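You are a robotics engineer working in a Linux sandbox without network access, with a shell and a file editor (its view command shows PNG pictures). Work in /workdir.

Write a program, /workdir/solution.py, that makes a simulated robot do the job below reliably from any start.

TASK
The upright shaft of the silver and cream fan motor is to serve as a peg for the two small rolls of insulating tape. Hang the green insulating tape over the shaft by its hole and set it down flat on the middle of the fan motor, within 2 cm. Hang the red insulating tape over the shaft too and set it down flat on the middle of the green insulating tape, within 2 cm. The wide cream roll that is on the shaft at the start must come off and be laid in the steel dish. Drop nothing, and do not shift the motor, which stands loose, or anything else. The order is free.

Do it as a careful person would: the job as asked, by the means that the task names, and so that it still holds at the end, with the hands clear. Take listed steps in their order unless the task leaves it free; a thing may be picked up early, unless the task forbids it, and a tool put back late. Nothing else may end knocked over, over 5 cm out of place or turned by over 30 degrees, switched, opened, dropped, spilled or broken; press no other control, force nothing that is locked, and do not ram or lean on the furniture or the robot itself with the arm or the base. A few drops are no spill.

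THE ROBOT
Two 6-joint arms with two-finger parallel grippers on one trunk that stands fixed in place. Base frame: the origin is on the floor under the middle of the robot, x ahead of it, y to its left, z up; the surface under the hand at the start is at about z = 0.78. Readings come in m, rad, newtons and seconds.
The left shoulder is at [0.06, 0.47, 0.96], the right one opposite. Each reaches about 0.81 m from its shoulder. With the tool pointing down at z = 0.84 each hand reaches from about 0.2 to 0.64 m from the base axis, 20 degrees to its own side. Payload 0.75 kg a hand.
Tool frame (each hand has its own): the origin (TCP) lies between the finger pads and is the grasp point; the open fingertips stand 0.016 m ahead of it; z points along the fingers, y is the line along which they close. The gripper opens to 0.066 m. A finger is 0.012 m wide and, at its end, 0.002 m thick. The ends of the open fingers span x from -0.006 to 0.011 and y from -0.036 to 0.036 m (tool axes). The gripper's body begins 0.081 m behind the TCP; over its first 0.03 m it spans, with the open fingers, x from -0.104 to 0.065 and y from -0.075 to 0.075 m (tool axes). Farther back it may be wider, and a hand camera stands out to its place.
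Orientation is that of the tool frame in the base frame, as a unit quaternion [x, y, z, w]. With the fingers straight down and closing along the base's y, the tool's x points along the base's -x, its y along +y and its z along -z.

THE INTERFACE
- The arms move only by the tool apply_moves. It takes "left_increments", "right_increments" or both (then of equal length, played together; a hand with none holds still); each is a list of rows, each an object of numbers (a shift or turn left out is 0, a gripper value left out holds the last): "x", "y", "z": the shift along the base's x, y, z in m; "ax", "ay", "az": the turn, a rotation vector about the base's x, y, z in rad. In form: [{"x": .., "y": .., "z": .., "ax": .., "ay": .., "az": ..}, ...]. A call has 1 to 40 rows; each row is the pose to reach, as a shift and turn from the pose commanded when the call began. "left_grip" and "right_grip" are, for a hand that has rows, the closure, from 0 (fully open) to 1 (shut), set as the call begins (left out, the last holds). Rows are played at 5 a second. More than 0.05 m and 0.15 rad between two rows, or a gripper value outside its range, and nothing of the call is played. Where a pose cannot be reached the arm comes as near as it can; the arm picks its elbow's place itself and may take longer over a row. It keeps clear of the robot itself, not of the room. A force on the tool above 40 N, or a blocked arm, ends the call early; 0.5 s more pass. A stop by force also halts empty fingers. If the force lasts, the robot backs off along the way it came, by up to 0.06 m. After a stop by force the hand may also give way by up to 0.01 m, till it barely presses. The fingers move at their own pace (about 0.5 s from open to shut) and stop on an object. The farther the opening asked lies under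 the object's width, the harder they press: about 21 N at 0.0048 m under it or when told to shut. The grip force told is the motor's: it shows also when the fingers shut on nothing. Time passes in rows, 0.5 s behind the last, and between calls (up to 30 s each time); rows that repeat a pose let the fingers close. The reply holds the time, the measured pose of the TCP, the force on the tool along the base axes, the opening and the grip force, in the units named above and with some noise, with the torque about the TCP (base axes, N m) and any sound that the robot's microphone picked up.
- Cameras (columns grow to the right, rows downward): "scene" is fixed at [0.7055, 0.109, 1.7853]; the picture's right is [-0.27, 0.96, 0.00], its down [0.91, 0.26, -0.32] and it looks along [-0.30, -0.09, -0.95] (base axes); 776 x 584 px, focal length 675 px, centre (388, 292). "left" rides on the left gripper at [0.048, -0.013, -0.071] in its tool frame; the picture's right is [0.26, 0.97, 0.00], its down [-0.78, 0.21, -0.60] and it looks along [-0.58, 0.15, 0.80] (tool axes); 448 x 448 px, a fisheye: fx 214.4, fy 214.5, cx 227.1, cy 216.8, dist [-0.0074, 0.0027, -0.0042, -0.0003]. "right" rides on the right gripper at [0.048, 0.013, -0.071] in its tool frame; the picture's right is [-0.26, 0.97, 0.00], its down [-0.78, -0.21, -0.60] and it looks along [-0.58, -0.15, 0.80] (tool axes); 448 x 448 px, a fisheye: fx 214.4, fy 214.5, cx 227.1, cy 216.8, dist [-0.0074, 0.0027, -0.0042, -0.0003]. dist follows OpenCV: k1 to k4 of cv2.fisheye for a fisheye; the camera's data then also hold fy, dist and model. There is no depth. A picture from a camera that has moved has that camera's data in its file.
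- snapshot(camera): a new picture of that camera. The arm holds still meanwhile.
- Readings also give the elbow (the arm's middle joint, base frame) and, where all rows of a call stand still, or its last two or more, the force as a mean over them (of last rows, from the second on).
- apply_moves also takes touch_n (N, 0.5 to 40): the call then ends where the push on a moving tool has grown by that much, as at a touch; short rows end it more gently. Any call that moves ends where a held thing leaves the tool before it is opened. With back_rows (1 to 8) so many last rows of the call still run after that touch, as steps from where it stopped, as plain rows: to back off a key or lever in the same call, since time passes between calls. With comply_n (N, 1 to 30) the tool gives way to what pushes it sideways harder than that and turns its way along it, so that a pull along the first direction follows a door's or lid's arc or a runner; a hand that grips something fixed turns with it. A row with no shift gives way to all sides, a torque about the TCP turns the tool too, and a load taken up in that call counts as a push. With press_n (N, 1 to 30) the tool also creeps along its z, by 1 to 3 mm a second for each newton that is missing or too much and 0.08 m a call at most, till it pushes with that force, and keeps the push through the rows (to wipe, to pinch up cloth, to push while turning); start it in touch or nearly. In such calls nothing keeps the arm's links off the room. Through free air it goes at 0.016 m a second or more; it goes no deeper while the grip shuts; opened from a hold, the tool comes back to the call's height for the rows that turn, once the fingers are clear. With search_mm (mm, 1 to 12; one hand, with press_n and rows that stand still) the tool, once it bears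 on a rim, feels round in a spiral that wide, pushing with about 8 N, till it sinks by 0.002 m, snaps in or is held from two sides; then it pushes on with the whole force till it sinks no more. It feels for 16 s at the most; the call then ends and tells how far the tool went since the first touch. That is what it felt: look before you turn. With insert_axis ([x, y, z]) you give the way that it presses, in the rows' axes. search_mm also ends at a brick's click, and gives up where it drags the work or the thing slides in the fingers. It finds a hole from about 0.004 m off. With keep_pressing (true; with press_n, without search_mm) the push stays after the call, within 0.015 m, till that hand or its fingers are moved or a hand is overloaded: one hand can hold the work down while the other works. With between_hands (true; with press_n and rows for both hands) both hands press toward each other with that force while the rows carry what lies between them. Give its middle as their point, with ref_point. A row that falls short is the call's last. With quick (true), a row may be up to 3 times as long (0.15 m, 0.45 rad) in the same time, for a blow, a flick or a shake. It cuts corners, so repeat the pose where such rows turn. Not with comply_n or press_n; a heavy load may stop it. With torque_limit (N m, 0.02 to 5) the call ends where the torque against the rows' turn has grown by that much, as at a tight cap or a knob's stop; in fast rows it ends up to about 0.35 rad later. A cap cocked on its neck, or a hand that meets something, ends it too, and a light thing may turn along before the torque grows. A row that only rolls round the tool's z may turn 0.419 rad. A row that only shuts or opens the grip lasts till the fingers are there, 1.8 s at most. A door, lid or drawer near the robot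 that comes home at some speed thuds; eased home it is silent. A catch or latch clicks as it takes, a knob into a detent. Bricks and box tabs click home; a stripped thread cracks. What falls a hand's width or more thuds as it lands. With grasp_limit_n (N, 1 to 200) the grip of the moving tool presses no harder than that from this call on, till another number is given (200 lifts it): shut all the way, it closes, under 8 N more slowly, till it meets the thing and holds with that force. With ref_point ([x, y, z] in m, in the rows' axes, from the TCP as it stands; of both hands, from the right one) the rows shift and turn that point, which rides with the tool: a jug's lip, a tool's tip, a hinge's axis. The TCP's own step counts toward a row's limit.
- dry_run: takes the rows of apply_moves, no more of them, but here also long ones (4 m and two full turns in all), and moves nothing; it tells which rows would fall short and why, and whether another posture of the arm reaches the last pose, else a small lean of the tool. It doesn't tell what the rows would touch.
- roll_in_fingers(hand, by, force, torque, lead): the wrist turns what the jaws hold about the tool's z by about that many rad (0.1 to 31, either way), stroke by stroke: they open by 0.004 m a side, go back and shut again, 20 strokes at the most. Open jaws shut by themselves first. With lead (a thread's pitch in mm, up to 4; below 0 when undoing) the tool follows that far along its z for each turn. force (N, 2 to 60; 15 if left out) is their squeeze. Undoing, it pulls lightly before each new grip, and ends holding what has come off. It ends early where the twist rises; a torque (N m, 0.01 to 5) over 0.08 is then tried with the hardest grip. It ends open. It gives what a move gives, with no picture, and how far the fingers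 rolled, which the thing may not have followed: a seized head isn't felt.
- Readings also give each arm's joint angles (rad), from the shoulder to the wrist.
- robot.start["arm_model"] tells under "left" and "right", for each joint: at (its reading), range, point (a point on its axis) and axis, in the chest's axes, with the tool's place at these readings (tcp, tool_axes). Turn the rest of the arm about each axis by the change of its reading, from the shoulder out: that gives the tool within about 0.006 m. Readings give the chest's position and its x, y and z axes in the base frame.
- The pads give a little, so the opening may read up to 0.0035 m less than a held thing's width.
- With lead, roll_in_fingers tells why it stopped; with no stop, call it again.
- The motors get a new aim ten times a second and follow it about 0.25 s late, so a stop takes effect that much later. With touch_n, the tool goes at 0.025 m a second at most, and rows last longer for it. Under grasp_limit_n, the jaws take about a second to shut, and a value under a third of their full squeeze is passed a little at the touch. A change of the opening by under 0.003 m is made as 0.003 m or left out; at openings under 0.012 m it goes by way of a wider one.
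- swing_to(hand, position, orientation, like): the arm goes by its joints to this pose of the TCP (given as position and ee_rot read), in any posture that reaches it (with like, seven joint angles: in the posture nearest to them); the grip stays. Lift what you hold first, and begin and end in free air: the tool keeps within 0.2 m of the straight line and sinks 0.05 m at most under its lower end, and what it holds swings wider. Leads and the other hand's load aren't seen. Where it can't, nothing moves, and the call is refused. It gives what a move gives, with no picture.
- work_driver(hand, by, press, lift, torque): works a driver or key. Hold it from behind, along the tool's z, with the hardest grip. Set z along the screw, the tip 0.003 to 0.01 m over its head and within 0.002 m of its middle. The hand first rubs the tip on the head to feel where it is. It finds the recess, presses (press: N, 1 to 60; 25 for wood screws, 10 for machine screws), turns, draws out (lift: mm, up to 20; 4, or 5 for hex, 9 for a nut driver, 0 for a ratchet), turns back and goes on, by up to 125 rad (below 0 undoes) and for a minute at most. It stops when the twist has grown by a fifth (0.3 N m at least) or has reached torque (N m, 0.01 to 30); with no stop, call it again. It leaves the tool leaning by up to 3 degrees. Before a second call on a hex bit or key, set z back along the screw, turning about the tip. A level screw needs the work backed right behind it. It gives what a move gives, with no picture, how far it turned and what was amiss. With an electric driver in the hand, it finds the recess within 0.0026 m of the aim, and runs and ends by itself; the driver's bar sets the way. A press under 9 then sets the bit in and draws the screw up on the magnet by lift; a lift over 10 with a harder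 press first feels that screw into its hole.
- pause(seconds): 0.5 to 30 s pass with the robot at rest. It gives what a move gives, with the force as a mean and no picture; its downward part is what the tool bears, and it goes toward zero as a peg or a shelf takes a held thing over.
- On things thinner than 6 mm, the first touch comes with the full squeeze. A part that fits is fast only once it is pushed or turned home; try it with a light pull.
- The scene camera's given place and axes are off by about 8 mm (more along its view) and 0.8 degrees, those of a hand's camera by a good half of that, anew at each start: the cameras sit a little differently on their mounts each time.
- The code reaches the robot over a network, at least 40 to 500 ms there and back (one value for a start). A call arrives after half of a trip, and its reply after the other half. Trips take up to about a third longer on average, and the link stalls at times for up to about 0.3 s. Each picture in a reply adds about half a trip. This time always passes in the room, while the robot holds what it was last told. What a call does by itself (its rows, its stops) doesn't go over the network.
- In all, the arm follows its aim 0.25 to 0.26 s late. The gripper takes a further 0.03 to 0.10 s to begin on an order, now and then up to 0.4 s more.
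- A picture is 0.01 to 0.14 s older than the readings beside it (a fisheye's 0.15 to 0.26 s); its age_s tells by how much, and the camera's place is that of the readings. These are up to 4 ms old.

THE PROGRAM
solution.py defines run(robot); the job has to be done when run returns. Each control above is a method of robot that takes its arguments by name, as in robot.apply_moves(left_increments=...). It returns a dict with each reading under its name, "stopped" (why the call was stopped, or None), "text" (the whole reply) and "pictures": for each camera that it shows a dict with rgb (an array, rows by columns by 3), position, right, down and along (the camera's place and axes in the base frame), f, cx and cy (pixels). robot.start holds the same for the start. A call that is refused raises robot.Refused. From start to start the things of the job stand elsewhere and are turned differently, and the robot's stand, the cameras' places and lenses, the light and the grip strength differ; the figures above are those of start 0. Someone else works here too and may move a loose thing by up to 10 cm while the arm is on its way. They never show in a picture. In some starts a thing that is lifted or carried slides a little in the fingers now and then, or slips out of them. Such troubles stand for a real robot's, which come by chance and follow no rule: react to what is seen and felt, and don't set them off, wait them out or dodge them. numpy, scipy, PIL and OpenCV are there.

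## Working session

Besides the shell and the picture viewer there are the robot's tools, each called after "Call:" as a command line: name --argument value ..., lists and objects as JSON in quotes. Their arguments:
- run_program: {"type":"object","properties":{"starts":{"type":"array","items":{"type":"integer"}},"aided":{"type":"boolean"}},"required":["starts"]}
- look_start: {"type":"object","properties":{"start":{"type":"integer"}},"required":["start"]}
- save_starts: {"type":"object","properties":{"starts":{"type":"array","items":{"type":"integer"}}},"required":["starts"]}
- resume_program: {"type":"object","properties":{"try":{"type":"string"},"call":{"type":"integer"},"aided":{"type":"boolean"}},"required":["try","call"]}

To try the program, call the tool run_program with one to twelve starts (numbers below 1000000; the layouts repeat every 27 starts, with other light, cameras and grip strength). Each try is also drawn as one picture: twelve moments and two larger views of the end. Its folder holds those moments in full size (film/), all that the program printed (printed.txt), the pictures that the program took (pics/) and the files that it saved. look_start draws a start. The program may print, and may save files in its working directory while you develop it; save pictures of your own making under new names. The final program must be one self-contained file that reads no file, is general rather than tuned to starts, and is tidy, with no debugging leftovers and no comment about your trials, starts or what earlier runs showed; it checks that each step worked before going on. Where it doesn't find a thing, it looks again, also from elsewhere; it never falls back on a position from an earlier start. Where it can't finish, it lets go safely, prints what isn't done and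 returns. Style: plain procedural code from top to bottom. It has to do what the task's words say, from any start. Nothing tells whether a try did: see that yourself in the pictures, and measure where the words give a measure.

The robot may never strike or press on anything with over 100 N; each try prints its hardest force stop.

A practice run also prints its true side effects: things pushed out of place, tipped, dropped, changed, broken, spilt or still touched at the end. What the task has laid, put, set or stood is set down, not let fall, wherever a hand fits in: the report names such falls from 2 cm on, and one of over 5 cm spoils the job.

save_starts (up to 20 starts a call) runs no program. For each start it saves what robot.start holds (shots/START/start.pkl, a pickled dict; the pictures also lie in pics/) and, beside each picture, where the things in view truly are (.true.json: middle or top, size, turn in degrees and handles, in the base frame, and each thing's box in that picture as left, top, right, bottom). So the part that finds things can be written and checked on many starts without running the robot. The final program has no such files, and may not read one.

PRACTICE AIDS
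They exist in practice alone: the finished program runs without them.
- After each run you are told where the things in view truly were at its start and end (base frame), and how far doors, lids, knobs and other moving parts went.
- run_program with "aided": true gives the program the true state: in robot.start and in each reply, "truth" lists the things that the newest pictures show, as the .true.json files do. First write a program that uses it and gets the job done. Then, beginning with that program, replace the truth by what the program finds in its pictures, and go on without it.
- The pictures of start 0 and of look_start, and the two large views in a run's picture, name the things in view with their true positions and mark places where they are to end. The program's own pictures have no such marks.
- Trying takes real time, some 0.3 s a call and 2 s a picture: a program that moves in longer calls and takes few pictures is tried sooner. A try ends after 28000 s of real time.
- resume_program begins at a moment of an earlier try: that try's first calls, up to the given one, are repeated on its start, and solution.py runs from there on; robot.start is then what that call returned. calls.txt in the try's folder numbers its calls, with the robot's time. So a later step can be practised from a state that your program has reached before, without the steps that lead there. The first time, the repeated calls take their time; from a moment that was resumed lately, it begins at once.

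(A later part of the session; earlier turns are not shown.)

```bash
cd /workdir; cat dev/p3_arm.py dev/p4_task.py
```

```text
# ---------------------------------------------------------------- the arms
# "q" are the joint angles as read. The true angles are q + offsets, and the offsets are learnt from pictures.
# A goal is a dict: the tool-frame "point" is to be "at" a place, the tool-frame direction "up" is to lie along an
# "axis" (mostly the vertical), and the fingers are to head "swing" rad to the left of the arm's own plane.
JOINTS = [0, 1, 3, 4, 5, 6]
PAD = np.array([0.004, 0.0, 0.007])
ELBOW_LEAST = 0.5  # With the elbow straighter than this, the arm no longer follows a pose well.
LAG_RISING = np.array([0.002, -0.003, 0.004, 0.002, 0.003, 0.002])
LAG_FALLING = np.array([-0.002, -0.034, -0.012, -0.002, -0.008, -0.002])


def make_arm(robot, name):
    model, chest = robot.start["arm_model"][name], np.array(robot.start["chest position"])
    arm = dict(robot=robot, name=name, offsets=np.zeros(6), last_look=None, holds=None, parked=False,
               lag_rising=LAG_RISING.copy(), lag_falling=LAG_FALLING.copy(), command=None,
               zero=np.array(model["at"])[JOINTS], limits=np.array(model["range"])[JOINTS] + [0.1, -0.1],
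               joint_axes=unit(np.array(model["axis"])[JOINTS]), joint_points=np.array(model["point"])[JOINTS] + chest,
               tcp=np.array(model["tcp"]) + chest, tool_axes=Rotation.from_matrix(np.array(model["tool_axes"]).T).as_matrix())
    arm["shoulder"] = arm["joint_points"][1]
    arm["wrist"] = (arm["joint_points"][4] - arm["tcp"]) @ arm["tool_axes"]
    camera = make_view(robot.start["pictures"][name])
    arm["told_mount"] = (camera["eye"] - arm["tcp"]) @ arm["tool_axes"], arm["tool_axes"].T @ camera["axes"]
    arm["mount"] = arm["told_mount"]
    take_readings(arm, robot.start)
    return arm


def forward(arm, q):
    """The tool's place and axes at these joint angles."""
    axes, shift = LEVEL, np.zeros(3)
    for axis, point, angle in zip(arm["joint_axes"], arm["joint_points"], q - arm["zero"]):
        step = turn(axis * angle)
        shift, axes = shift + axes @ (point - step @ point), axes @ step
    return axes @ arm["tcp"] + shift, axes @ arm["tool_axes"]


def true_pose(arm, q=None):
    return forward(arm, (arm["q"] if q is None else q) + arm["offsets"])


def solve_joints(arm, miss, q, steps=12):
    for _ in range(steps):
        error, slope = jacobian(miss, q)
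        step = np.linalg.solve(slope.T @ slope + 1e-6 * np.eye(6), -slope.T @ error)
        q = np.clip(q + step / max(1, np.abs(step).max() / 0.3), *arm["limits"].T)
        if np.abs(step).max() < 1e-4:
            break
    return q


def joints_at(arm, place, axes, near):
    """The joint angles close to near that put the tool, as read, at this pose."""
    def miss(q):
        p, r = forward(arm, q)
        return np.r_[p - place, 0.2 * np.cross(axes.T, r.T).sum(0) / 2, 0.01 * (q - near)]
    return solve_joints(arm, miss, near)


def take_readings(arm, reply):
    name = arm["name"]
    arm["q"] = joints_at(arm, np.array(reply[name + "_position"]), Rotation.from_quat(reply[name + "_ee_rot"]).as_matrix(),
                         np.array(reply[name + "_joint angles"])[JOINTS])
    arm["gap"] = reply[name + "_finger_gap"]


def swing_of(arm, place, axes):
    plane, fingers = place + axes @ arm["wrist"] - arm["shoulder"], axes[:, 2]
    return np.arctan2(plane[0] * fingers[1] - plane[1] * fingers[0], plane[:2] @ fingers[:2])


def leaning(degrees):
    """The tool-frame direction that is vertical when the fingers lean forward by so much."""
    return np.array([-np.sin(np.radians(degrees)), 0.0, -np.cos(np.radians(degrees))])


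def make_goal(at, up, point=PAD, swing=0.0, axis=UP):
    return dict(at=np.array(at, float), up=up, point=point, swing=swing, axis=axis)


def goal_miss(arm, goal, q):
    place, axes = true_pose(arm, q)
    return np.r_[place + axes @ goal["point"] - goal["at"], 0.2 * (axes @ goal["up"] - goal["axis"]),
                 0.05 * (swing_of(arm, place, axes) - goal["swing"]), 0.004 * (q[3] + arm["offsets"][3])]


def joints_for(arm, goal, near, steps=12):
    return solve_joints(arm, lambda q: goal_miss(arm, goal, q), near, steps)


def where_now(arm, goal):
    """The goal, with the same point, that the arm meets as it stands."""
    place, axes = true_pose(arm)
    return make_goal(place + axes @ goal["point"], UP @ axes, goal["point"], swing_of(arm, place, axes))


def joint_path(arm, start, goal, q, fractions):
    path = []
    for f in fractions:
        between = {key: start[key] + f * (goal[key] - start[key]) for key in goal}
        q = joints_for(arm, dict(between, up=unit(between["up"])), q)
        path.append(q)


def swing_to(arm, q):
    """Go by the joints; this also makes the commanded pose known."""
    place, axes = forward(arm, q)
    reply = arm["robot"].swing_to(hand=arm["name"], position=place.tolist(),
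                                  orientation=Rotation.from_matrix(axes).as_quat().tolist(),
                                  like=np.insert(q, 2, 0).tolist())
    arm["command"] = q
    take_readings(arm, reply)


def play(arm, commands, **options):
    """Play a list of commanded joint angles as rows, split where the steps would be too long."""
    dense, last, arm["parked"] = [], arm["command"], False
    for q in commands:
        (p0, r0), (p1, r1) = forward(arm, last), forward(arm, q)
        parts = 1 + int(max(np.linalg.norm(p1 - p0) / 0.045, np.linalg.norm(turn_of(r1 @ r0.T)) / 0.13,
                            np.abs(q - last).max() / 0.25))
        dense += [last + (q - last) * (k + 1) / parts for k in range(parts)]
        last = q
    for first in range(0, len(dense), 40):
        p0, r0 = forward(arm, arm["command"])
        poses = [forward(arm, q) for q in dense[first:first + 40]]
        rows = [dict(zip(("x", "y", "z", "ax", "ay", "az"), np.r_[p - p0, turn_of(r @ r0.T)].tolist())) for p, r in poses]
        reply = arm["robot"].apply_moves(**{arm["name"] + "_increments": rows}, **options)
        take_readings(arm, reply)
        if reply["stopped"]:
            arm["command"] = arm["q"]
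            raise Trouble(f"the arm was {reply['stopped']}")
        arm["command"] = dense[first:first + 40][-1]


def load(q):
    """A factor on each joint's lag: the shoulder's grows as the arm reaches out."""
    return np.maximum(1 + q * [0, 0.69, 0, 0, 0, 0], 0.5)


def follow(arm, path):
    """Follow a joint path, leading each joint by the lag that its friction causes in that direction."""
    began = last = arm["q"]
    lag = np.clip((arm["command"] - began) / load(began), -0.12, 0.12)
    commands, rose, fell = [], np.zeros(6, bool), np.zeros(6, bool)
    for q in path:
        rising, falling = q - last > 0.0008, q - last < -0.0008
        lag = np.where(rising, np.maximum(lag, arm["lag_rising"]), lag)
        lag = np.where(falling, np.minimum(lag, arm["lag_falling"]), lag)
        last = np.where(rising | falling, q, last)
        rose, fell = rose | rising, fell | falling
        commands.append(q + lag * load(q))
    play(arm, commands + commands[-1:])
    moved, lag = arm["q"] - began, (arm["command"] - arm["q"]) / load(arm["q"])
    only_rose, only_fell = rose & ~fell & (moved > 0.0015), fell & ~rose & (moved < -0.0015)
    arm["lag_rising"] = np.where(only_rose, np.minimum(lag - 0.001, LAG_RISING + 0.008), arm["lag_rising"])
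    arm["lag_falling"] = np.where(only_fell, np.maximum(lag + 0.001, LAG_FALLING - 0.012), arm["lag_falling"])


def move(arm, goal, speed=0.12, within=None):
    """Take the goal's point along a straight line; with within, correct until it is that close."""
    start = where_now(arm, goal)
    seconds = max(np.linalg.norm(goal["at"] - start["at"]) / speed, degrees_between(goal["up"], start["up"]) / 25,
                  abs(goal["swing"] - start["swing"]) / 0.5)
    steps = 1 + int(seconds / 0.2)
    path = joint_path(arm, start, goal, arm["q"], (1 - np.cos(np.pi * np.arange(1, steps + 1) / steps)) / 2)
    if np.linalg.norm(goal_miss(arm, goal, path[-1])[:6]) > 0.01 or path[-1][2] < min(ELBOW_LEAST, arm["q"][2]):
        raise Trouble(f"the {arm['name']} hand cannot reach {np.round(goal['at'], 3)}")
    follow(arm, path)
    for _ in range(6 if within else 0):
        miss = goal_miss(arm, goal, arm["q"]) - goal_miss(arm, goal, path[-1])
        if np.linalg.norm(miss[:6] * [1, 1, 0.7, 0.4, 0.4, 0.4]) < within:
            break
        follow(arm, [joints_for(arm, goal, arm["q"])])


def shift(arm, by, speed=0.08):
    """Move the hand by so much without turning it."""
    goal = where_now(arm, dict(point=PAD))
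    move(arm, dict(goal, at=goal["at"] + by), speed)


def set_gap(arm, gap):
    play(arm, [arm["command"]] * 4, **{arm["name"] + "_grip": float(np.clip(1 - gap / OPEN, 0, 1))})


def heading(arm):
    """The level direction ahead of the fingers."""
    return unit(np.cross(true_pose(arm)[1][:, 1], UP))


def park_goal(arm):
    return make_goal(arm["shoulder"] + [0.36, 0.03 * np.sign(arm["shoulder"][1]), 0.16], leaning(75))


def lookout_goal(arm, outward):
    """High over the bench, that fraction of the way from its middle to the arm's side."""
    return make_goal([0.38, outward * arm["shoulder"][1], 1.06], leaning(10))


# ---------------------------------------------------------------- looking with a hand

def look(arm):
    """A new picture of the hand's camera, placed where that camera truly is."""
    view = make_view(arm["robot"].snapshot(camera=arm["name"])["pictures"][arm["name"]])
    axes = view["axes"] @ arm["told_mount"][1].T
    arm["q"] = joints_at(arm, view["eye"] - axes @ arm["told_mount"][0], axes, arm["q"])
    return place_view(arm, view)


def place_view(arm, view):
    place, axes = true_pose(arm)
    return dict(view, eye=place + axes @ arm["mount"][0], axes=axes @ arm["mount"][1], tool=(place, axes), gap=arm["gap"])


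def find_camera_mount(arm):
    """Fit the open fingers' outline, to learn where the camera sits on the hand."""
    parts = []
    for side in ([1, 1, 1], [1, -1, 1]):
        for a, b, outward, count in FINGER_EDGES:
            points = (np.linspace(a, b, count) + [0, arm["gap"] / 2, 0]) * side
            parts.append((points, 0 * points + unit(points[-1] - points[0]), 0 * points + np.multiply(outward, side),
                          np.full(count, -BRIGHT)))
    fingers = dict(edges=tuple(map(np.concatenate, zip(*parts))))
    picture = arm["robot"].snapshot(camera=arm["name"])["pictures"][arm["name"]]
    view = make_view(dict(picture, rgb=np.maximum(picture["rgb"], arm["robot"].start["pictures"][arm["name"]]["rgb"])))
    view["eye"], view["axes"] = eye, axes = arm["told_mount"]
    shifts = grid(*[np.arange(-0.012, 0.0121, 0.001)] * 3)
    guess = shifts[rough_scores(view, fingers, np.zeros(3), LEVEL, shifts, ()).argmax()]
    fit = fit_shape(view, fingers, guess, np.zeros(3), LEVEL, (0.005,) * 3 + (0.005,) * 3, ())
    if not fit or fit["match"] < 0.6:
        return False
    arm["mount"] = (eye - fit["at"]) @ fit["axes"], fit["axes"].T @ axes
    return True


def in_tool(arm, thing):
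    place, axes = true_pose(arm)
    return dict(thing, at=(thing["at"] - place) @ axes, axes=axes.T @ thing["axes"])


def in_room(arm, thing):
    place, axes = true_pose(arm)
    return dict(thing, at=place + axes @ thing["at"], axes=axes @ thing["axes"])


def learn_offsets(arm, thing, z):
    """A thing known to stand upright at height z corrects the joint offsets. Returns it in the corrected frame."""
    if z is None:
        return thing
    local = in_tool(arm, thing)
    if arm["last_look"] is not None:
        arm["offset_doubt"] += np.eye(6) * (0.002 + 0.015 * min(1, np.linalg.norm(arm["q"] - arm["last_look"]))) ** 2
    arm["last_look"] = arm["q"]

    def miss(offsets):
        place, axes = forward(arm, arm["q"] + offsets)
        return np.r_[(axes @ local["axes"][:, 2])[:2], (place + axes @ local["at"])[2] - z]
    error, slope = jacobian(miss, arm["offsets"])
    noise = np.diag(np.square(np.r_[thing["spread"][3:5] + 0.003, thing["spread"][2] + 0.0007]))
    gain = arm["offset_doubt"] @ slope.T @ np.linalg.inv(slope @ arm["offset_doubt"] @ slope.T + noise)
    arm["offsets"] = arm["offsets"] - gain @ error
    arm["offset_doubt"] = (np.eye(6) - gain @ slope) @ arm["offset_doubt"]
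    return in_room(arm, local)


def still_holding(arm):
    if arm["holds"] and arm["gap"] < 0.5 * arm["grip"]["width"]:
        arm["holds"] = None
    return bool(arm["holds"])


def see_held(arm, view):
    """Measure how the held thing sits in the fingers. Where it has moved, try how far it may have pivoted in them."""
    last = in_room(arm, arm["holds"])
    shape, at, axes = last["shape"], last["at"], last["axes"]
    if not still_holding(arm):
        raise Trouble(f"the {shape['name']} has slipped out of the fingers")
    thing = best_of([fit_shape(view, shape, at, at, axes, (0.003,) * 3 + (0.05,) * 3, ())])
    if not thing or thing["match"] < max(0.6, last["match"] - 0.1) or np.linalg.norm(thing["at"] - at) > 0.002:
        place, tool = view["tool"]
        pad = place + tool @ PAD
        pivots = [turn(tool[:, 1] * angle) for angle in (0, 0.12, -0.12, 0.25, -0.25, 0.45, -0.45, 0.7, -0.7)]
        pivots += [turn(np.cross(tool[:, 1], axes[:, 2]) * angle) for angle in (0.07, -0.07)]
        thing = best_of([thing] + [find(view, shape, pad + pivot @ (at - pad), pivot @ axes, (), 0.012, 0.016, 0.1)
                                   for pivot in pivots])
    if not thing:
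        raise Trouble(f"the {shape['name']} is not seen in the fingers")
    arm["holds"] = in_tool(arm, thing)
    return thing


def sight(arm, shape, at, axes, reaches, rise, lean):
    """Look at what the hand holds, and for a shape that rests near at. Returns the shape as found, or None."""
    view = look(arm)
    others = [see_held(arm, view)] if arm["holds"] else []
    for reach in reaches:
        thing = find(view, shape, at, axes, others, reach, rise, lean)
        if thing:
            return thing


def search(arm, shape, at, z, goals, *ranges):
    """Look for a shape from one goal after the other until it is found, and learn the joint offsets anew from it."""
    for goal in goals:
        move(arm, goal, 0.1, 0.006)
        thing = sight(arm, shape, at, LEVEL, *ranges)
        if thing:
            arm["offset_doubt"] = np.eye(6) * 0.05 ** 2
            return learn_offsets(arm, thing, z)
    raise Trouble(f"the {arm['name']} hand does not find the {shape['name']}")


def close_in(arm, thing, z, goal_for, speed, within):
    """Go to a goal that hangs on a thing's place and look again, until the picture shows the hand there."""
    for slack in (2, 2, 3, 4):
        move(arm, goal_for(thing), speed, within)
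        again = sight(arm, thing["shape"], thing["at"], thing["axes"], [0.012], 0.006, 0.02)
        if not again:
            raise Trouble(f"the {thing['shape']['name']} is no longer where it was")
        if degrees_between(again["axes"][:, 2], thing["axes"][:, 2]) > 3:
< truncated lines 322-403 >
...):
            chosen = dict(grip, side=side, lean=lean, swing=swing)
            room = room_on_the_way(arm, chosen, thing, obstacles)
            if room > grip["room"]:
                return arm, chosen
            if room > best[0]:
                best = (room, arm, chosen)
    if not best[1]:
        raise Trouble("no hand can take it where it lies")
    return best[1:]


# ---------------------------------------------------------------- taking and placing

def rise(arm, z):
    """Take the fingers straight up to z; where the arm is too short for that, lean them forward on the way."""
    here = where_now(arm, dict(point=PAD))
    if z > here["at"][2] + 0.005:
        goal = dict(here, at=flat(here["at"]) + z * UP)
        move(arm, goal if joints_for(arm, goal, arm["q"])[2] > ELBOW_LEAST + 0.05 else dict(goal, up=leaning(60)), 0.08)


def go_over(arm, grip, thing, z):
    """Go to the grip's first station from above, and find the thing from there."""
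    first = grip_goal(grip, thing, *grip["stations"][0][:2])
    over = dict(first, at=flat(first["at"]) + TRAVEL_Z * UP)
    if arm["parked"]:
        move(arm, dict(over, swing=0.0), 0.15)
    rise(arm, TRAVEL_Z - 0.02)
    if abs(where_now(arm, over)["swing"] - over["swing"]) > 0.2:
        move(arm, over)
    set_gap(arm, grip["opening"])
    second = grip_goal(grip, thing, 0.1, TRAVEL_Z - thing["at"][2])
    return search(arm, thing["shape"], thing["at"], z, [first, second], [0.05], 0.03, 0.12)


def way_out(thing, obstacles):
    """The level shift that takes a thing clear of the rims of those that stand close beside it."""
    by = np.zeros(3)
    for other in obstacles:
        away = flat(thing["at"] - other["at"])
        beyond_rim = np.linalg.norm(away) - other["shape"]["radius"]
        if beyond_rim > 0:
            by += unit(away) * max(0, thing["shape"]["radius"] + 0.012 - beyond_rim)
    return by


def approach(arm, grip, thing, seat, obstacles):
    """Close in on the thing station by station. Returns it as last seen, and the way out from its neighbours."""
    # A thing that has fallen back onto another may lean: the hand then leans with it, and learns no offsets from it.
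    z = None if thing["on"] and arm["last_look"] is not None else thing["at"][2]
    thing = go_over(arm, grip, thing, z)
    view = look(arm)
    obstacles = [find(view, other["shape"], other["at"], LEVEL, [thing], 0.05, 0.008, 0.03) or other
                 for other in obstacles if apart(other["at"], thing["at"]) < 0.25]
    aside = way_out(thing, obstacles)
    if room_on_the_way(arm, grip, thing, obstacles) < 0.4 * grip["room"]:
        grip = choose_grip([arm], grip, thing, seat, obstacles)[1]
        thing = go_over(arm, grip, thing, z)
    arm["grip"] = grip
    for back, high, within in grip["stations"][1:]:
        thing = close_in(arm, thing, z, lambda seen: grip_goal(grip, seen, back, high), 0.04 + high, within)
    return thing, aside


def take(arm, grip, thing, seat, obstacles):
    """Grip the thing, check the grip, and draw the thing clear of its neighbours."""
    thing, aside = approach(arm, grip, thing, seat, obstacles)
    held = in_tool(arm, thing)
    held["at"][1] = arm["grip"]["side"] * (grip["width"] / 2 - thing["shape"]["radius"])  # The jaws centre it.
    set_gap(arm, 0)
    if abs(arm["gap"] - grip["width"]) > 0.005:
        set_gap(arm, grip["opening"])
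        raise Trouble(f"the fingers did not close properly on the {thing['shape']['name']}")
    arm["holds"], arm["taken_from"] = held, dict(thing, at=thing["at"] + aside)
    see_held(arm, look(arm))
    if aside.any():
        shift(arm, aside + 0.006 * UP, 0.03)


def held_goal(arm, at, swing=0.0):
    """The goal that puts the underside of the held thing level at this place."""
    up = arm["holds"]["axes"][:, 2]
    if degrees_between(up, leaning(max(arm["grip"]["lean"], 44))) > 17:
        raise Unsteady(f"the {arm['holds']['shape']['name']} has turned too far in the fingers")
    return make_goal(at, up, arm["holds"]["at"], swing)


def lift(arm):
    """Raise the held thing straight up until it clears the shaft, and bring the hand into the arm's plane."""
    start = where_now(arm, dict(point=arm["holds"]["at"]))
    for z in [start["at"][2] + 0.04] * int(start["at"][2] < CARRY_Z - 0.06) + [CARRY_Z]:
        move(arm, held_goal(arm, flat(start["at"]) + z * UP, start["swing"]), 0.07, 0.006)
        see_held(arm, look(arm))
        if (PAD - arm["holds"]["at"]) @ arm["holds"]["axes"][:, 2] > arm["grip"]["height"] + 0.009:
            raise Unsteady(f"the {arm['holds']['shape']['name']} has slid to the fingertips")
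    if abs(start["swing"]) > 0.2:
        move(arm, held_goal(arm, flat(start["at"]) + CARRY_Z * UP))
        see_held(arm, look(arm))


def lower_onto(arm, step, at):
    """Carry the held thing over the step's base near at, and lower it until it rests there. Returns the base."""
    def goal_for(middle, back, aside, high):
        ahead = unit(flat(middle - arm["shoulder"]))
        left = arm["grip"]["side"] * aside
        return held_goal(arm, middle - back * ahead + left * np.cross(UP, ahead) + (step["seat"] + high) * UP)

    carried = CARRY_Z - at[2] - step["seat"]
    views = [goal_for(at, *view, carried) for view in step["views"]]
    base = search(arm, step["base"], at, at[2], views, [0.05, 0.13], 0.012, 0.05)
    if apart(base["at"], at) > 0.05:
        views = [goal_for(base["at"], *view, carried) for view in step["views"]]
        base = search(arm, step["base"], base["at"], at[2], views, [0.05], 0.012, 0.05)
    for back, aside, high, within in step["stations"]:
        base = close_in(arm, base, at[2], lambda seen: goal_for(seen["at"], back, aside, high), 0.06, within)
    for high in (0.007, -0.002, -0.004, -0.007):
        move(arm, goal_for(base["at"], back, aside, high), 0.03, 0.0015 if high > 0 else None)
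        if (see_held(arm, look(arm))["at"] - base["at"])[2] < step["seat"] + 0.0025:
            return base
    raise Trouble(f"the {step['thing']['name']} does not come down on the {step['base']['name']}")


def let_go(arm):
    set_gap(arm, arm["grip"]["loose"])
    arm["holds"] = None
    for back, up in arm["grip"]["leave"]:
        shift(arm, up * UP - back * heading(arm), 0.05)


def lies_right(arm, step, base):
    """Whether the hand's camera shows the step's thing flat on its seat; it looks from two places if need be."""
    for by in (0, 0.03):
        shift(arm, by * (UP - heading(arm)))
        view = look(arm)
        thing = find(view, step["thing"], base["at"] + step["seat"] * UP, LEVEL, [base], 0.02, 0.01, 0.1)
        if thing:
            base = find(view, step["base"], base["at"], LEVEL, [thing], 0.012, 0.006, 0.02) or base
            if (apart(thing["at"], base["at"]) < step["within"] and degrees_between(thing["axes"][:, 2], base["axes"][:, 2]) < 7
                    and abs((thing["at"] - base["at"])[2] - step["seat"]) < 0.005):
                return True
    return False


def put_back(arm):
    """Set the held thing down where it was taken, and let go. If it has pivoted, the ground turns it level again."""
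    grip, held, at, axis = arm["grip"], arm["holds"], arm["taken_from"]["at"], arm["taken_from"]["axes"][:, 2]
    up, held_up = leaning(grip["lean"]), held["axes"][:, 2]
    down = make_goal(at + 0.01 * axis, up, held["at"] + 0.01 * held_up, np.radians(grip["swing"]), axis)
    here = where_now(arm, down)
    if apart(here["at"], at) > 0.02 or abs(here["swing"] - down["swing"]) > 0.2:
        hanging = 0.01 + held["shape"]["radius"] * np.linalg.norm(np.cross(up, held_up))
        rise(arm, TRAVEL_Z)
        move(arm, dict(down, at=flat(at) + (CARRY_Z + hanging) * UP), 0.1, 0.004)
    move(arm, down, 0.05, 0.004)
    let_go(arm)


def park(arm):
    """Put down whatever the hand still holds, and take the arm to its side, out of the scene camera's way."""
    if arm["parked"]:
        return
    if arm["command"] is not None:
        if still_holding(arm):
            put_back(arm)
        rise(arm, TRAVEL_Z - 0.02)
        here = where_now(arm, dict(point=PAD))
        if abs(here["swing"]) > 0.2:
            move(arm, dict(here, swing=0.0))
    swing_to(arm, joints_for(arm, park_goal(arm), np.array([0, -0.5, 2.3, 0, 0.1, 0]), 30))
    arm["parked"] = True


# ---------------------------------------------------------------- the job
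# A step puts a thing on a base, its underside at the height of the seat and its middle within so much of the base's.
# The base is sought from the views (behind, aside); the stations are (behind, aside, higher, how exactly).

def tape_step(tape, base, seat, within, words):
    return dict(thing=tape, grip=ACROSS, base=base, seat=seat, on_motor=seat, within=within, words=words,
                views=[(0.04, 0), (0.09, -0.06), (0.09, 0.06)],
                stations=[(0, 0, SHAFT_TOP + 0.02 - seat, 0.002), (0, 0, SHAFT_TOP - 0.02 - seat, 0.003),
                          (0, 0, 0.03, 0.0015)])


STEPS = [dict(thing=ROLL, grip=BY_WALL, base=DISH, seat=DISH_FLOOR, on_motor=0.0, within=0.015,
              words="the cream roll is not laid in the steel dish",
              views=[(0.08, -0.08), (0.02, -0.05), (0.14, -0.02)],
              stations=[(0.05, -0.04, 0.1, 0.005), (0.02, -0.015, 0.055, 0.003), (0, -0.002, 0.037, 0.0015)]),
         tape_step(GREEN, MOTOR, HUB_SEAT, 0.006, "the green tape does not lie on the motor, over the shaft"),
         tape_step(RED, MOTOR_UNDER_TAPE, HUB_SEAT + TAPE_HEIGHT, 0.012,
                   "the red tape does not lie on the green one, over the shaft")]
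SOUGHT = [(RED, 0.83), (GREEN, 0.83), (ROLL, 0.83), (MOTOR, MOTOR_Z), (DISH, DISH_Z)]


def at_height(thing, z):
    """Where a roughly seen thing is if it rests at height z: along the line of sight."""
    ray = thing["seen_at"] - thing["seen_from"]
    return thing["seen_from"] + ray * (z - thing["seen_from"][2]) / ray[2]


def note_things(view, middle, reach, lean, names, known, seen):
    """Search a picture for the named things that are not yet in seen, and add them."""
    for shape, z in SOUGHT:
        name, others = shape["name"], list(seen.values())
        if name in names and name not in seen:
            fits = [best_of([find(view, shape, middle + z * UP, LEVEL, others, reach, 0.06, lean)], 0.6)]
            # What lies on a base hides much of it, so a weaker likeness will do where that base last stood.
            if name in known and name in (MOTOR["name"], DISH["name"]):
                fits.append(find(view, shape, known[name]["seen_at"], LEVEL, others, 0.02, 0.03, lean))
            thing = best_of(fits)
            if thing:
                seen[name] = dict(thing, seen_at=thing["at"], seen_from=view["eye"])


def survey(robot, arms, things, needed):
    """Bring things up to date with the scene camera, and with the hands' cameras where a needed one doesn't show."""
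    seen = {}
    scene = make_view(robot.snapshot(camera="scene")["pictures"]["scene"])
    note_things(scene, np.array([0.45, 0, 0]), 0.45, 0.02, [shape["name"] for shape, _ in SOUGHT], things, seen)
    for arm in arms:
        for goal in (lookout_goal(arm, 0.75), lookout_goal(arm, 0.2)):
            if set(needed) - set(seen):
                set_gap(arm, OPEN)
                move(arm, goal, 0.15)
                note_things(look(arm), flat(goal["at"]) + [0.07, 0, 0], 0.25, 0.12, needed, things, seen)
        park(arm)
    things.update(seen)
    for base, z in ((MOTOR, MOTOR_Z), (DISH, DISH_Z)):
        if base["name"] in seen:
            seen[base["name"]]["at"] = at_height(seen[base["name"]], z)
    for step in STEPS:
        thing = seen.get(step["thing"]["name"])
        if thing:
            thing.update(at=at_height(thing, TABLE_Z), axes=LEVEL, on=None)
            for base, z in ((DISH, DISH_Z + DISH_FLOOR), (MOTOR, MOTOR_Z + step["on_motor"])):
                if base["name"] in things and apart(at_height(thing, z), things[base["name"]]["at"]) < 0.06:
                    thing.update(at=at_height(thing, z), on=base["name"])
    for name in needed:
        if name not in seen:
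            raise Trouble(f"the {name} is not seen anywhere")
    return seen


def do_step(arms, step, things):
    """Take the step's thing from wherever it lies, set it on its base and check how it lies there."""
    thing, base = things[step["thing"]["name"]], things[step["base"]["name"]]
    seat, obstacles = base["at"] + step["seat"] * UP, [other for other in things.values() if other is not thing]
    grip = dict(step["grip"], opening=step["grip"]["loose"]) if thing["on"] == DISH["name"] else step["grip"]
    arm, grip = choose_grip(arms, grip, thing, seat, obstacles)
    if thing["on"] == step["base"]["name"]:
        misjudged = go_over(arm, grip, thing, None)["at"] - thing["at"]
        if lies_right(arm, step, dict(base, at=base["at"] + misjudged)):
            return
    take(arm, grip, thing, seat, obstacles)
    for tries_left in (2, 1, 0):
        try:
            lift(arm)
            base = lower_onto(arm, step, base["at"])
            break
        except Trouble as trouble:
            if isinstance(trouble, Unsteady) or not tries_left or not still_holding(arm):
                raise
            print(f"Trying again, because {trouble}.")
    let_go(arm)
    if not lies_right(arm, step, base):
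        raise Trouble(f"the {step['thing']['name']} does not lie flat on its seat")


def run(robot):
    arms = [make_arm(robot, "left"), make_arm(robot, "right")]
    things, done, mishaps = {}, [False] * len(STEPS), 0
    for arm in arms:
        park(arm)
        if not find_camera_mount(arm):
            move(arm, lookout_goal(arm, 0.75), 0.15)
            find_camera_mount(arm)
    while mishaps < 12:
        try:
            for arm in arms:
                park(arm)
            step = None if all(done) else STEPS[done.index(False)]
            seen = survey(robot, arms, things, [step["thing"]["name"], step["base"]["name"]] if step else [])
            for k, earlier in enumerate(STEPS):
                thing = seen.get(earlier["thing"]["name"])
                if done[k] and thing and thing["on"] != earlier["base"]["name"]:
                    done[k] = False
                    raise Trouble(earlier["words"] + " any more")
            if not step:
                break
            do_step(arms, step, things)
            done[done.index(False)] = True
        except (Trouble, robot.Refused) as trouble:
            print(f"Starting the step afresh, because {trouble}.")
            mishaps += 1
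    for arm in arms:
        try:
            park(arm)
        except (Trouble, robot.Refused) as trouble:
            print(f"The {arm['name']} hand is not clear: {trouble}.")
    for step, is_done in zip(STEPS, done):
        if not is_done:
            print(f"Not done: {step['words']}.")
    if all(done):
        print("Done: the cream roll lies in the dish, the green tape on the motor and the red tape on the green one.")
```

```bash
cd /workdir; sed -n 262,266p dev/p3_arm.py; sed -n 1,90p dev/p4_task.py
```

```text
    arm["offsets"] = arm["offsets"] - gain @ error
    arm["offset_doubt"] = (np.eye(6) - gain @ slope) @ arm["offset_doubt"]
    return in_room(arm, local)


def still_holding(arm):
    if arm["holds"] and arm["gap"] < 0.5 * arm["grip"]["width"]:
        arm["holds"] = None
    return bool(arm["holds"])


def see_held(arm, view):
    """Measure how the held thing sits in the fingers. Where it has moved, try how far it may have pivoted in them."""
    last = in_room(arm, arm["holds"])
    shape, at, axes = last["shape"], last["at"], last["axes"]
    if not still_holding(arm):
        raise Trouble(f"the {shape['name']} has slipped out of the fingers")
    thing = best_of([fit_shape(view, shape, at, at, axes, (0.003,) * 3 + (0.05,) * 3, ())])
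    if not thing or thing["match"] < max(0.6, last["match"] - 0.1) or np.linalg.norm(thing["at"] - at) > 0.002:
        place, tool = view["tool"]
        pad = place + tool @ PAD
        pivots = [turn(tool[:, 1] * angle) for angle in (0, 0.12, -0.12, 0.25, -0.25, 0.45, -0.45, 0.7, -0.7)]
        pivots += [turn(np.cross(tool[:, 1], axes[:, 2]) * angle) for angle in (0.07, -0.07)]
        thing = best_of([thing] + [find(view, shape, pad + pivot @ (at - pad), pivot @ axes, (), 0.012, 0.016, 0.1)
                                   for pivot in pivots])
    if not thing:
        raise Trouble(f"the {shape['name']} is not seen in the fingers")
    arm["holds"] = in_tool(arm, thing)
    return thing


def sight(arm, shape, at, axes, reaches, rise, lean):
    """Look at what the hand holds, and for a shape that rests near at. Returns the shape as found, or None."""
    view = look(arm)
    others = [see_held(arm, view)] if arm["holds"] else []
    for reach in reaches:
        thing = find(view, shape, at, axes, others, reach, rise, lean)
        if thing:
            return thing


def search(arm, shape, at, z, goals, *ranges):
    """Look for a shape from one goal after the other until it is found, and learn the joint offsets anew from it."""
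    for goal in goals:
        move(arm, goal, 0.1, 0.006)
        thing = sight(arm, shape, at, LEVEL, *ranges)
        if thing:
            arm["offset_doubt"] = np.eye(6) * 0.05 ** 2
            return learn_offsets(arm, thing, z)
    raise Trouble(f"the {arm['name']} hand does not find the {shape['name']}")


def close_in(arm, thing, z, goal_for, speed, within):
    """Go to a goal that hangs on a thing's place and look again, until the picture shows the hand there."""
    for slack in (2, 2, 3, 4):
        move(arm, goal_for(thing), speed, within)
        again = sight(arm, thing["shape"], thing["at"], thing["axes"], [0.012], 0.006, 0.02)
        if not again:
            raise Trouble(f"the {thing['shape']['name']} is no longer where it was")
        if degrees_between(again["axes"][:, 2], thing["axes"][:, 2]) > 3:
            raise Trouble(f"the {thing['shape']['name']} tips as the hand comes near")
        thing = learn_offsets(arm, again, z)
        if np.linalg.norm(goal_miss(arm, goal_for(thing), arm["q"])[:3]) < slack * within:
            return thing
    raise Trouble(f"the {arm['name']} hand does not settle at the {thing['shape']['name']}")


# ---------------------------------------------------------------- choosing a grip
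# A grip says how far the fingers open to take and to let go, how thick the thing is between them, and where the pads
# go: so far behind and beside its middle, and so high over its underside. On the way there the hand stops and looks
# at stations (farther behind, higher, how exactly); it leaves in steps (back, up). The side, the lean and the swing
# are chosen for each case, so that the hand has the given room.
ACROSS = dict(opening=OPEN, loose=OPEN, width=2 * TAPE_RADIUS, behind=0.0, beside=0.0, height=0.0145,
              sides=[1], room=0.012, leave=[(0.04, 0.04)],
              stations=[(0.05, 0.10, 0.006), (0.04, 0.04, 0.004), (0.036, 0.002, 0.0012), (0, 0, 0.0016)])
BY_WALL = dict(opening=0.036, loose=0.024, width=ROLL_RADIUS - ROLL_HOLE, behind=0.007, beside=0.049, height=0.02,
               sides=[1, -1], room=0.003, leave=[(0.005, 0.025), (0.02, 0.04)],
               stations=[(0.07, 0.12, 0.006), (0.025, 0.065, 0.004), (0.005, 0.025, 0.0016), (0, 0, 0.0016)])
LEANS, SWINGS = (32, 36, 40, 44, 48, 52), (0, 35, -35, 50, -50, 70, -70, 90, -90, 105, -105, 120, -120, 135)
TRAVEL_Z, CARRY_Z = 1.02, 0.985
STAND_FRONT, STAND_TOP = 0.225, 0.925
ARM_LENGTH = 0.606


def grip_goal(grip, thing, back=0.0, high=0.0):
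    up, axis = leaning(grip["lean"]), thing["axes"][:, 2]
    point = PAD + (grip["behind"] + back) * np.cross([0, 1, 0], up) - [0, grip["side"] * grip["beside"], 0]
    return make_goal(thing["at"] + (grip["height"] + high) * axis, up, point, np.radians(grip["swing"]), axis)


def hand_balls(gap):
    """Balls (x, y, z, radius in the tool frame) that cover the fingers, the cameras and the wrist."""
    half = [(0.004, gap / 2 + 0.002, 0.01, 0.006), (0, gap / 2 + 0.009, -0.015, 0.014), (0, gap / 2 + 0.017, -0.045, 0.024),
            (0.012, 0.058, -0.094, 0.023), (-0.012, 0.058, -0.094, 0.023),
            (0.05, 0.013, -0.08, 0.025), (-0.08, 0, -0.1, 0.035),
```

```bash
cd /workdir; for s in 56 64 66 68; do echo == $s; cat runs/021_start$s/printed.txt | cut -c1-220; done; cat dev/wrap.py
```

```text
== 56
Trying again, because the cream roll is not seen in the fingers.
Starting the step afresh, because the arm was stopped in row 1 (left hand): the held thing left the tool; the commanded pose is now the measured one.
Starting the step afresh, because the red tape has slid to the fingertips.
Done: the cream roll lies in the dish, the green tape on the motor and the red tape on the green one.
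== 64
Starting the step afresh, because the cream roll has slipped out of the fingers.
Starting the step afresh, because the arm was stopped in row 1 (left hand): the held thing left the tool; the commanded pose is now the measured one.
Done: the cream roll lies in the dish, the green tape on the motor and the red tape on the green one.
== 66
Starting the step afresh, because the green tape is no longer where it was.
Done: the cream roll lies in the dish, the green tape on the motor and the red tape on the green one.
== 68
Done: the cream roll lies in the dish, the green tape on the motor and the red tape on the green one.


# ---- development logging
import pickle as _pk, traceback as _tb, time as _time
_log = open("log.txt", "w"); _rec = []; _st = {"t": 0, "pic": -1, "n": 0, "calls": 0}
np.set_printoptions(precision=1, suppress=True, linewidth=220)
def _say(*a): print("%4d %6.1f" % (_st["calls"], _st["t"]), *a, file=_log, flush=True)
def _fs(f): return "none" if not f else "m%.2f at %s tilt %s sd %s" % (f["match"], f["at"] * 1000, np.degrees(f["axes"][:2, 2]), f["spread"][:5] * [1e3, 1e3, 1e3, 57, 57])
def _store(view, shape, f, others, args):
    v = {k: (x if k not in ("image", "blurred") else None) for k, x in view.items()}
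    _rec.append(dict(n=_st["n"], pic=_st["pic"], view=v, name=shape.get("name", "fingers"), fit=f, others=list(others), args=args)); _st["n"] += 1
_find, _move, _learn, _set_gap, _mount, _run, _follow = find, move, learn_offsets, set_gap, find_camera_mount, run, follow
def find(view, shape, at, axes=LEVEL, others=(), *a, **k):
    f = _find(view, shape, at, axes, others, *a, **k)
    _say("  #%d find" % _st["n"], shape["name"], _fs(f), "d", "" if not f else (f["at"] - at) * 1000, "tool", "" if not f or "tool" not in view else (f["at"] - view["tool"][0]) @ view["tool"][1] * 1000)
    _store(view, shape, f, others, (at, axes, a, k)); return f
def follow(arm, path, *a, **k):
    _st["follows"] = _st.get("follows", 0) + 1; q0 = arm["q"]
    try: return _follow(arm, path, *a, **k)
    finally: _jl.append((arm["name"], q0, np.array(path), arm["command"], arm["q"]))
_jl = []
def move(arm, goal, *a, **k):
    _st["follows"] = 0
    try: return _move(arm, goal, *a, **k)
    finally:
        m = goal_miss(arm, goal, arm["q"])
        _say("move", arm["name"][0], goal["at"] * 1000, "miss", m[:3] * 1000, np.degrees(m[3:5] * 5), "n", _st["follows"], "q", np.round(arm["q"], 2).tolist())
def learn_offsets(arm, thing, z):
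    r = _learn(arm, thing, z); _say("     offsets", np.degrees(arm["offsets"]), "->", r["at"] * 1000, np.degrees(r["axes"][:2, 2])); return r
def set_gap(arm, gap, *a, **k):
    r = _set_gap(arm, gap, *a, **k); _say("gap", round(gap, 4), "->", arm["gap"]); return r
def find_camera_mount(arm):
    r = _mount(arm); _say("mount", r, (arm["mount"][0] - arm["told_mount"][0]) * 1000, np.degrees(turn_of(arm["mount"][1] @ arm["told_mount"][1].T))); return r
_seen = set()
def _changed(truth):
    new = [(o["name"][:7], tuple(o["centre"]), o.get("tilt")) for o in truth if "centre" in o and any(w in o["name"] for w in ("tape", "ceiling", "parts dish"))]
    out = [n for n in new if n not in _seen]; _seen.update(new); return out
_choose = choose_grip
def choose_grip(*a, **k):
    t0 = _time.process_time(); r = _choose(*a, **k); _say("GRIP", r[0]["name"], {k: r[1][k] for k in ("lean", "swing", "side")}, "cpu %.1f" % (_time.process_time() - t0)); return r
_print = print
def print(*a, **k):
    if "file" in k: return _print(*a, **k)
    _say("PRINT", *a); _print(*a, **k)
class _Robot:
    def __init__(s, r): s.r = r; s.start = r.start; s.Refused = r.Refused
    def __getattr__(s, name):
        def call(**k):
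            r = getattr(s.r, name)(**k); _st["calls"] += 1; _st["t"] = r.get("t", _st["t"])
            if name == "snapshot":
                _st["pic"] += 1
                c = _changed(r.get("truth") or [])
                if c: _say("  truth", c)
            if r.get("stopped"): _say("STOPPED", r["stopped"])
            if r.get("sound") or "sound" in r.get("text", ""): _say("SOUND", [l for l in r["text"].split("\n") if "sound" in l])
            return r
        return call
def run(robot):
    t0 = _time.process_time()
    try: _run(_Robot(robot))
    except Exception: _say(_tb.format_exc()); print("EXC", _tb.format_exc()[-200:])
    finally: _say("cpu", _time.process_time() - t0); _pk.dump((_rec, _jl), open("rec.pkl", "wb"))
```

```bash
cd /workdir; for s in 56 64; do echo == $s; grep -n "PRINT\|STOPPED" runs/021_start$s/log.txt | cut -c1-200; done; echo; grep -v "none d  tool $" runs/021_start56/log.txt | awk '/cream roll is not seen/{f=NR} {a[NR]=$0} END{for(i=f-10;i<f+14;i++)print a[i]}' | cut -c1-230
```

```text
== 56
52:  20   35.3 PRINT Trying again, because the cream roll is not seen in the fingers.
53:  21   39.1 STOPPED stopped in row 1 (left hand): the held thing left the tool; the commanded pose is now the measured one
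55:  21   39.1 PRINT Starting the step afresh, because the arm was stopped in row 1 (left hand): the held thing left the tool; the commanded pose is now the measured one.
225: 126  210.4 PRINT Starting the step afresh, because the red tape has slid to the fingertips.
330: 178  297.1 PRINT Done: the cream roll lies in the dish, the green tape on the motor and the red tape on the green one.
== 64
42:  23   37.6 PRINT Starting the step afresh, because the cream roll has slipped out of the fingers.
43:  24   38.9 STOPPED stopped in row 1 (left hand): the held thing left the tool; the commanded pose is now the measured one
45:  24   38.9 PRINT Starting the step afresh, because the arm was stopped in row 1 (left hand): the held thing left the tool; the commanded pose is now the measured one.
309: 162  250.3 PRINT Done: the cream roll lies in the dish, the green tape on the motor and the red tape on the green one.

  15   28.8 move l [445.6  36.7 872.1] miss [-0.5  0.9 -1.7] [ 0.  -0.1] n 1 q [0.76, 0.5, 1.63, -0.05, 0.4, -0.04]
  16   28.8   #10 find cream roll m0.88 at [444.9  36.6 851.7] tilt [ 0.1 -0.1] sd [0.1 0.2 0.1 0.1 0.1] d [-0.7 -0.1 -0.4] tool [  9.6 -49.3  26.3]
  16   28.8      offsets [-0.2 -0.  -0.7  2.9  0.3  2. ] -> [445.6  36.3 852. ] [ 0.  -0.1]
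  17   31.1 gap 0 -> 0.0172
  18   31.1   truth [('masking', (0.448, 0.056, 0.865), 4)]
  18   31.1   #11 find cream roll m0.82 at [444.   41.1 853.3] tilt [0.3 4.5] sd [0.1 0.1 0.1 0.2 0.5] d [-3.3  3.   2. ] tool [ 12.  -47.1  22.1]
  18   31.1   #13 find cream roll m0.82 at [444.   41.1 853.3] tilt [0.3 4.5] sd [0.1 0.1 0.1 0.2 0.5] d [-4.9  4.5  1. ] tool [ 12.  -47.1  22.1]
  18   31.1   #21 find cream roll m0.82 at [444.   41.1 853.3] tilt [0.3 4.5] sd [0.1 0.2 0.1 0.2 0.5] d [-2.4  3.9 -1.4] tool [ 12.  -47.1  22.1]
  19   35.3 move l [444.   41.1 893.3] miss [ 1.4 -1.7  1.1] [-0.3  0.4] n 1 q [0.76, 0.47, 1.49, -0.04, 0.6, -0.16]
  20   35.3   truth [('masking', (0.467, 0.059, 0.863), 9)]
  20   35.3 PRINT Trying again, because the cream roll is not seen in the fingers.
  21   39.1 STOPPED stopped in row 1 (left hand): the held thing left the tool; the commanded pose is now the measured one
  21   39.1 move l [445.9  38.1 936.7] miss [ -0.4   0.7 -37.4] [-0.4  0.6] n 1 q [0.76, 0.47, 1.49, -0.04, 0.61, -0.16]
  21   39.1 PRINT Starting the step afresh, because the arm was stopped in row 1 (left hand): the held thing left the tool; the commanded pose is now the measured one.
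  22   41.3 move l [ 479.3   69.9 1000. ] miss [ 2.5 -2.8 12.5] [-1.4  1.1] n 1 q [0.77, 0.39, 1.31, -0.05, 0.84, -0.16]
  24   43.5   #33 find red tape m0.92 at [ 459.2 -158.7  756.2] tilt [ 0.3 -0.1] sd [0.9 2.3 6.2 0.9 1. ] d [   9.2 -158.7  -73.8] tool 
  24   43.5   #34 find green tape m0.92 at [ 273.6 -179.3  767. ] tilt [0.4 0.3] sd [2.3 2.9 7.2 1.  1. ] d [-176.4 -179.3  -63. ] tool 
  24   43.5   #35 find cream roll m0.80 at [435.7  64.5 849.1] tilt [0.5 0.7] sd [0.9 0.8 3.7 1.  1. ] d [-14.3  64.5  19.1] tool 
  24   43.5   #36 find fan motor m0.68 at [415.   52.4 840.5] tilt [-0.2 -0.1] sd [1.  1.  5.4 0.7 0.7] d [-35.   52.4 -11.5] tool 
  24   43.5   #37 find fan motor m0.68 at [414.5  51.9 837.8] tilt [-0.1 -0.1] sd [0.9 0.9 5.1 0.7 0.7] d [0.8 0.3 2.3] tool 
  24   43.5   #38 find steel dish m0.85 at [560.4 278.  782.2] tilt [ 0.3 -0.3] sd [0.5 0.4 2.7 0.8 0.8] d [110.4 278.    0.2] tool 
  24   43.5   #39 find steel dish m0.85 at [560.4 278.  782.2] tilt [ 0.3 -0.3] sd [0.5 0.4 2.7 0.8 0.8] d [ 0. -0.  0.] tool 
  24   43.5 GRIP left {'lean': 36, 'swing': 0, 'side': 1} cpu 0.2
  25   54.0 move l [ 436.2   65.  1020. ] miss [ 3.5  8.3 -8.5] [ 0.2 -1.2] n 1 q [0.73, 0.01, 1.82, -0.09, 0.71, 0.01]
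```

```bash
cd /workdir; grep -v "none d  tool $" runs/021_start64/log.txt | awk '/cream roll has slipped/{f=NR} {a[NR]=$0} END{for(i=f-8;i<f+14;i++)print a[i]}' | cut -c1-230
```

```text
  19   31.6   #10 find cream roll m0.88 at [451.2   9.2 851.8] tilt [-0.1 -0.1] sd [0.1 0.1 0.1 0.2 0.1] d [ 0.8 -0.1 -0.3] tool [  9.4 -49.   29.1]
  19   31.6      offsets [ 0.2 -0.  -0.1 -2.9  1.8 -1.9] -> [451.3   9.2 852. ] [-0. -0.]
  20   33.7 gap 0 -> 0.017
  21   33.7   truth [('masking', (0.448, 0.005, 0.865), 3)]
  21   33.7   #11 find cream roll m0.82 at [448.9  13.6 852.5] tilt [-0.2  3. ] sd [0.1 0.1 0.1 0.2 0.3] d [-3.8  4.2 -0.1] tool [ 14.  -46.7  25.9]
  21   33.7   #21 find cream roll m0.82 at [448.9  13.6 852.5] tilt [-0.2  3. ] sd [0.1 0.1 0.1 0.2 0.3] d [-2.8  5.1 -3.5] tool [ 14.  -46.7  25.9]
  22   37.6 move l [448.9  13.6 892.5] miss [-1.5  0.6 -4.5] [0.3 0.1] n 1 q [0.79, 0.53, 1.4, 0.05, 0.6, -0.01]
  23   37.6   truth [('masking', (0.454, 0.006, 0.864), 4)]
  23   37.6 PRINT Starting the step afresh, because the cream roll has slipped out of the fingers.
  24   38.9 STOPPED stopped in row 1 (left hand): the held thing left the tool; the commanded pose is now the measured one
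  24   38.9 move l [ 479.9   47.3 1000. ] miss [  0.4  -0.2 -88.4] [-0.2 -0. ] n 1 q [0.79, 0.53, 1.39, 0.05, 0.6, -0.01]
  24   38.9 PRINT Starting the step afresh, because the arm was stopped in row 1 (left hand): the held thing left the tool; the commanded pose is now the measured one.
  25   41.0 move l [ 480.3   47.  1000. ] miss [ 1.8 -1.9 13.2] [-0.7  1. ] n 1 q [0.78, 0.45, 1.19, 0.05, 0.87, -0.02]
  27   43.2   #22 find red tape m0.84 at [ 492.9 -130.   781. ] tilt [ 0.3 -0.2] sd [0.5 0.4 4.6 0.9 0.9] d [  42.9 -130.   -49. ] tool 
  27   43.2   #23 find green tape m0.92 at [ 389.8 -306.2  786.4] tilt [-0.  -0.1] sd [0.9 0.6 4.  0.9 0.9] d [ -60.2 -306.2  -43.6] tool 
  27   43.2   #24 find cream roll m0.87 at [464.4   9.1 865.2] tilt [0.1 0.5] sd [0.6 0.7 2.8 0.9 0.9] d [14.4  9.1 35.2] tool 
  27   43.2   #25 find fan motor m0.86 at [458.1   6.  853. ] tilt [-0.  -0.2] sd [0.6 0.7 3.8 0.6 0.5] d [8.1 6.  1. ] tool 
  27   43.2   #26 find fan motor m0.86 at [458.1   6.  853. ] tilt [-0.  -0.2] sd [0.6 0.7 3.7 0.6 0.5] d [ 0.1  0.  -0.1] tool 
  27   43.2   #27 find steel dish m0.84 at [617.2 220.3 806.7] tilt [-0.5 -1.4] sd [0.4 1.5 3.1 0.6 0.7] d [167.2 220.3  24.7] tool 
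  27   43.2   #28 find steel dish m0.84 at [617.2 220.  807.2] tilt [-0.5 -1.3] sd [0.4 1.5 3.  0.6 0.7] d [-0.  -0.2  0.3] tool 
  27   43.2 GRIP left {'lean': 36, 'swing': 0, 'side': 1} cpu 0.1
  28   56.6 move l [ 462.4   11.8 1020. ] miss [-0.1  3.9 -5.9] [ 0.1 -0.5] n 1 q [0.77, 0.19, 1.57, 0.04, 0.73, 0.04]
```

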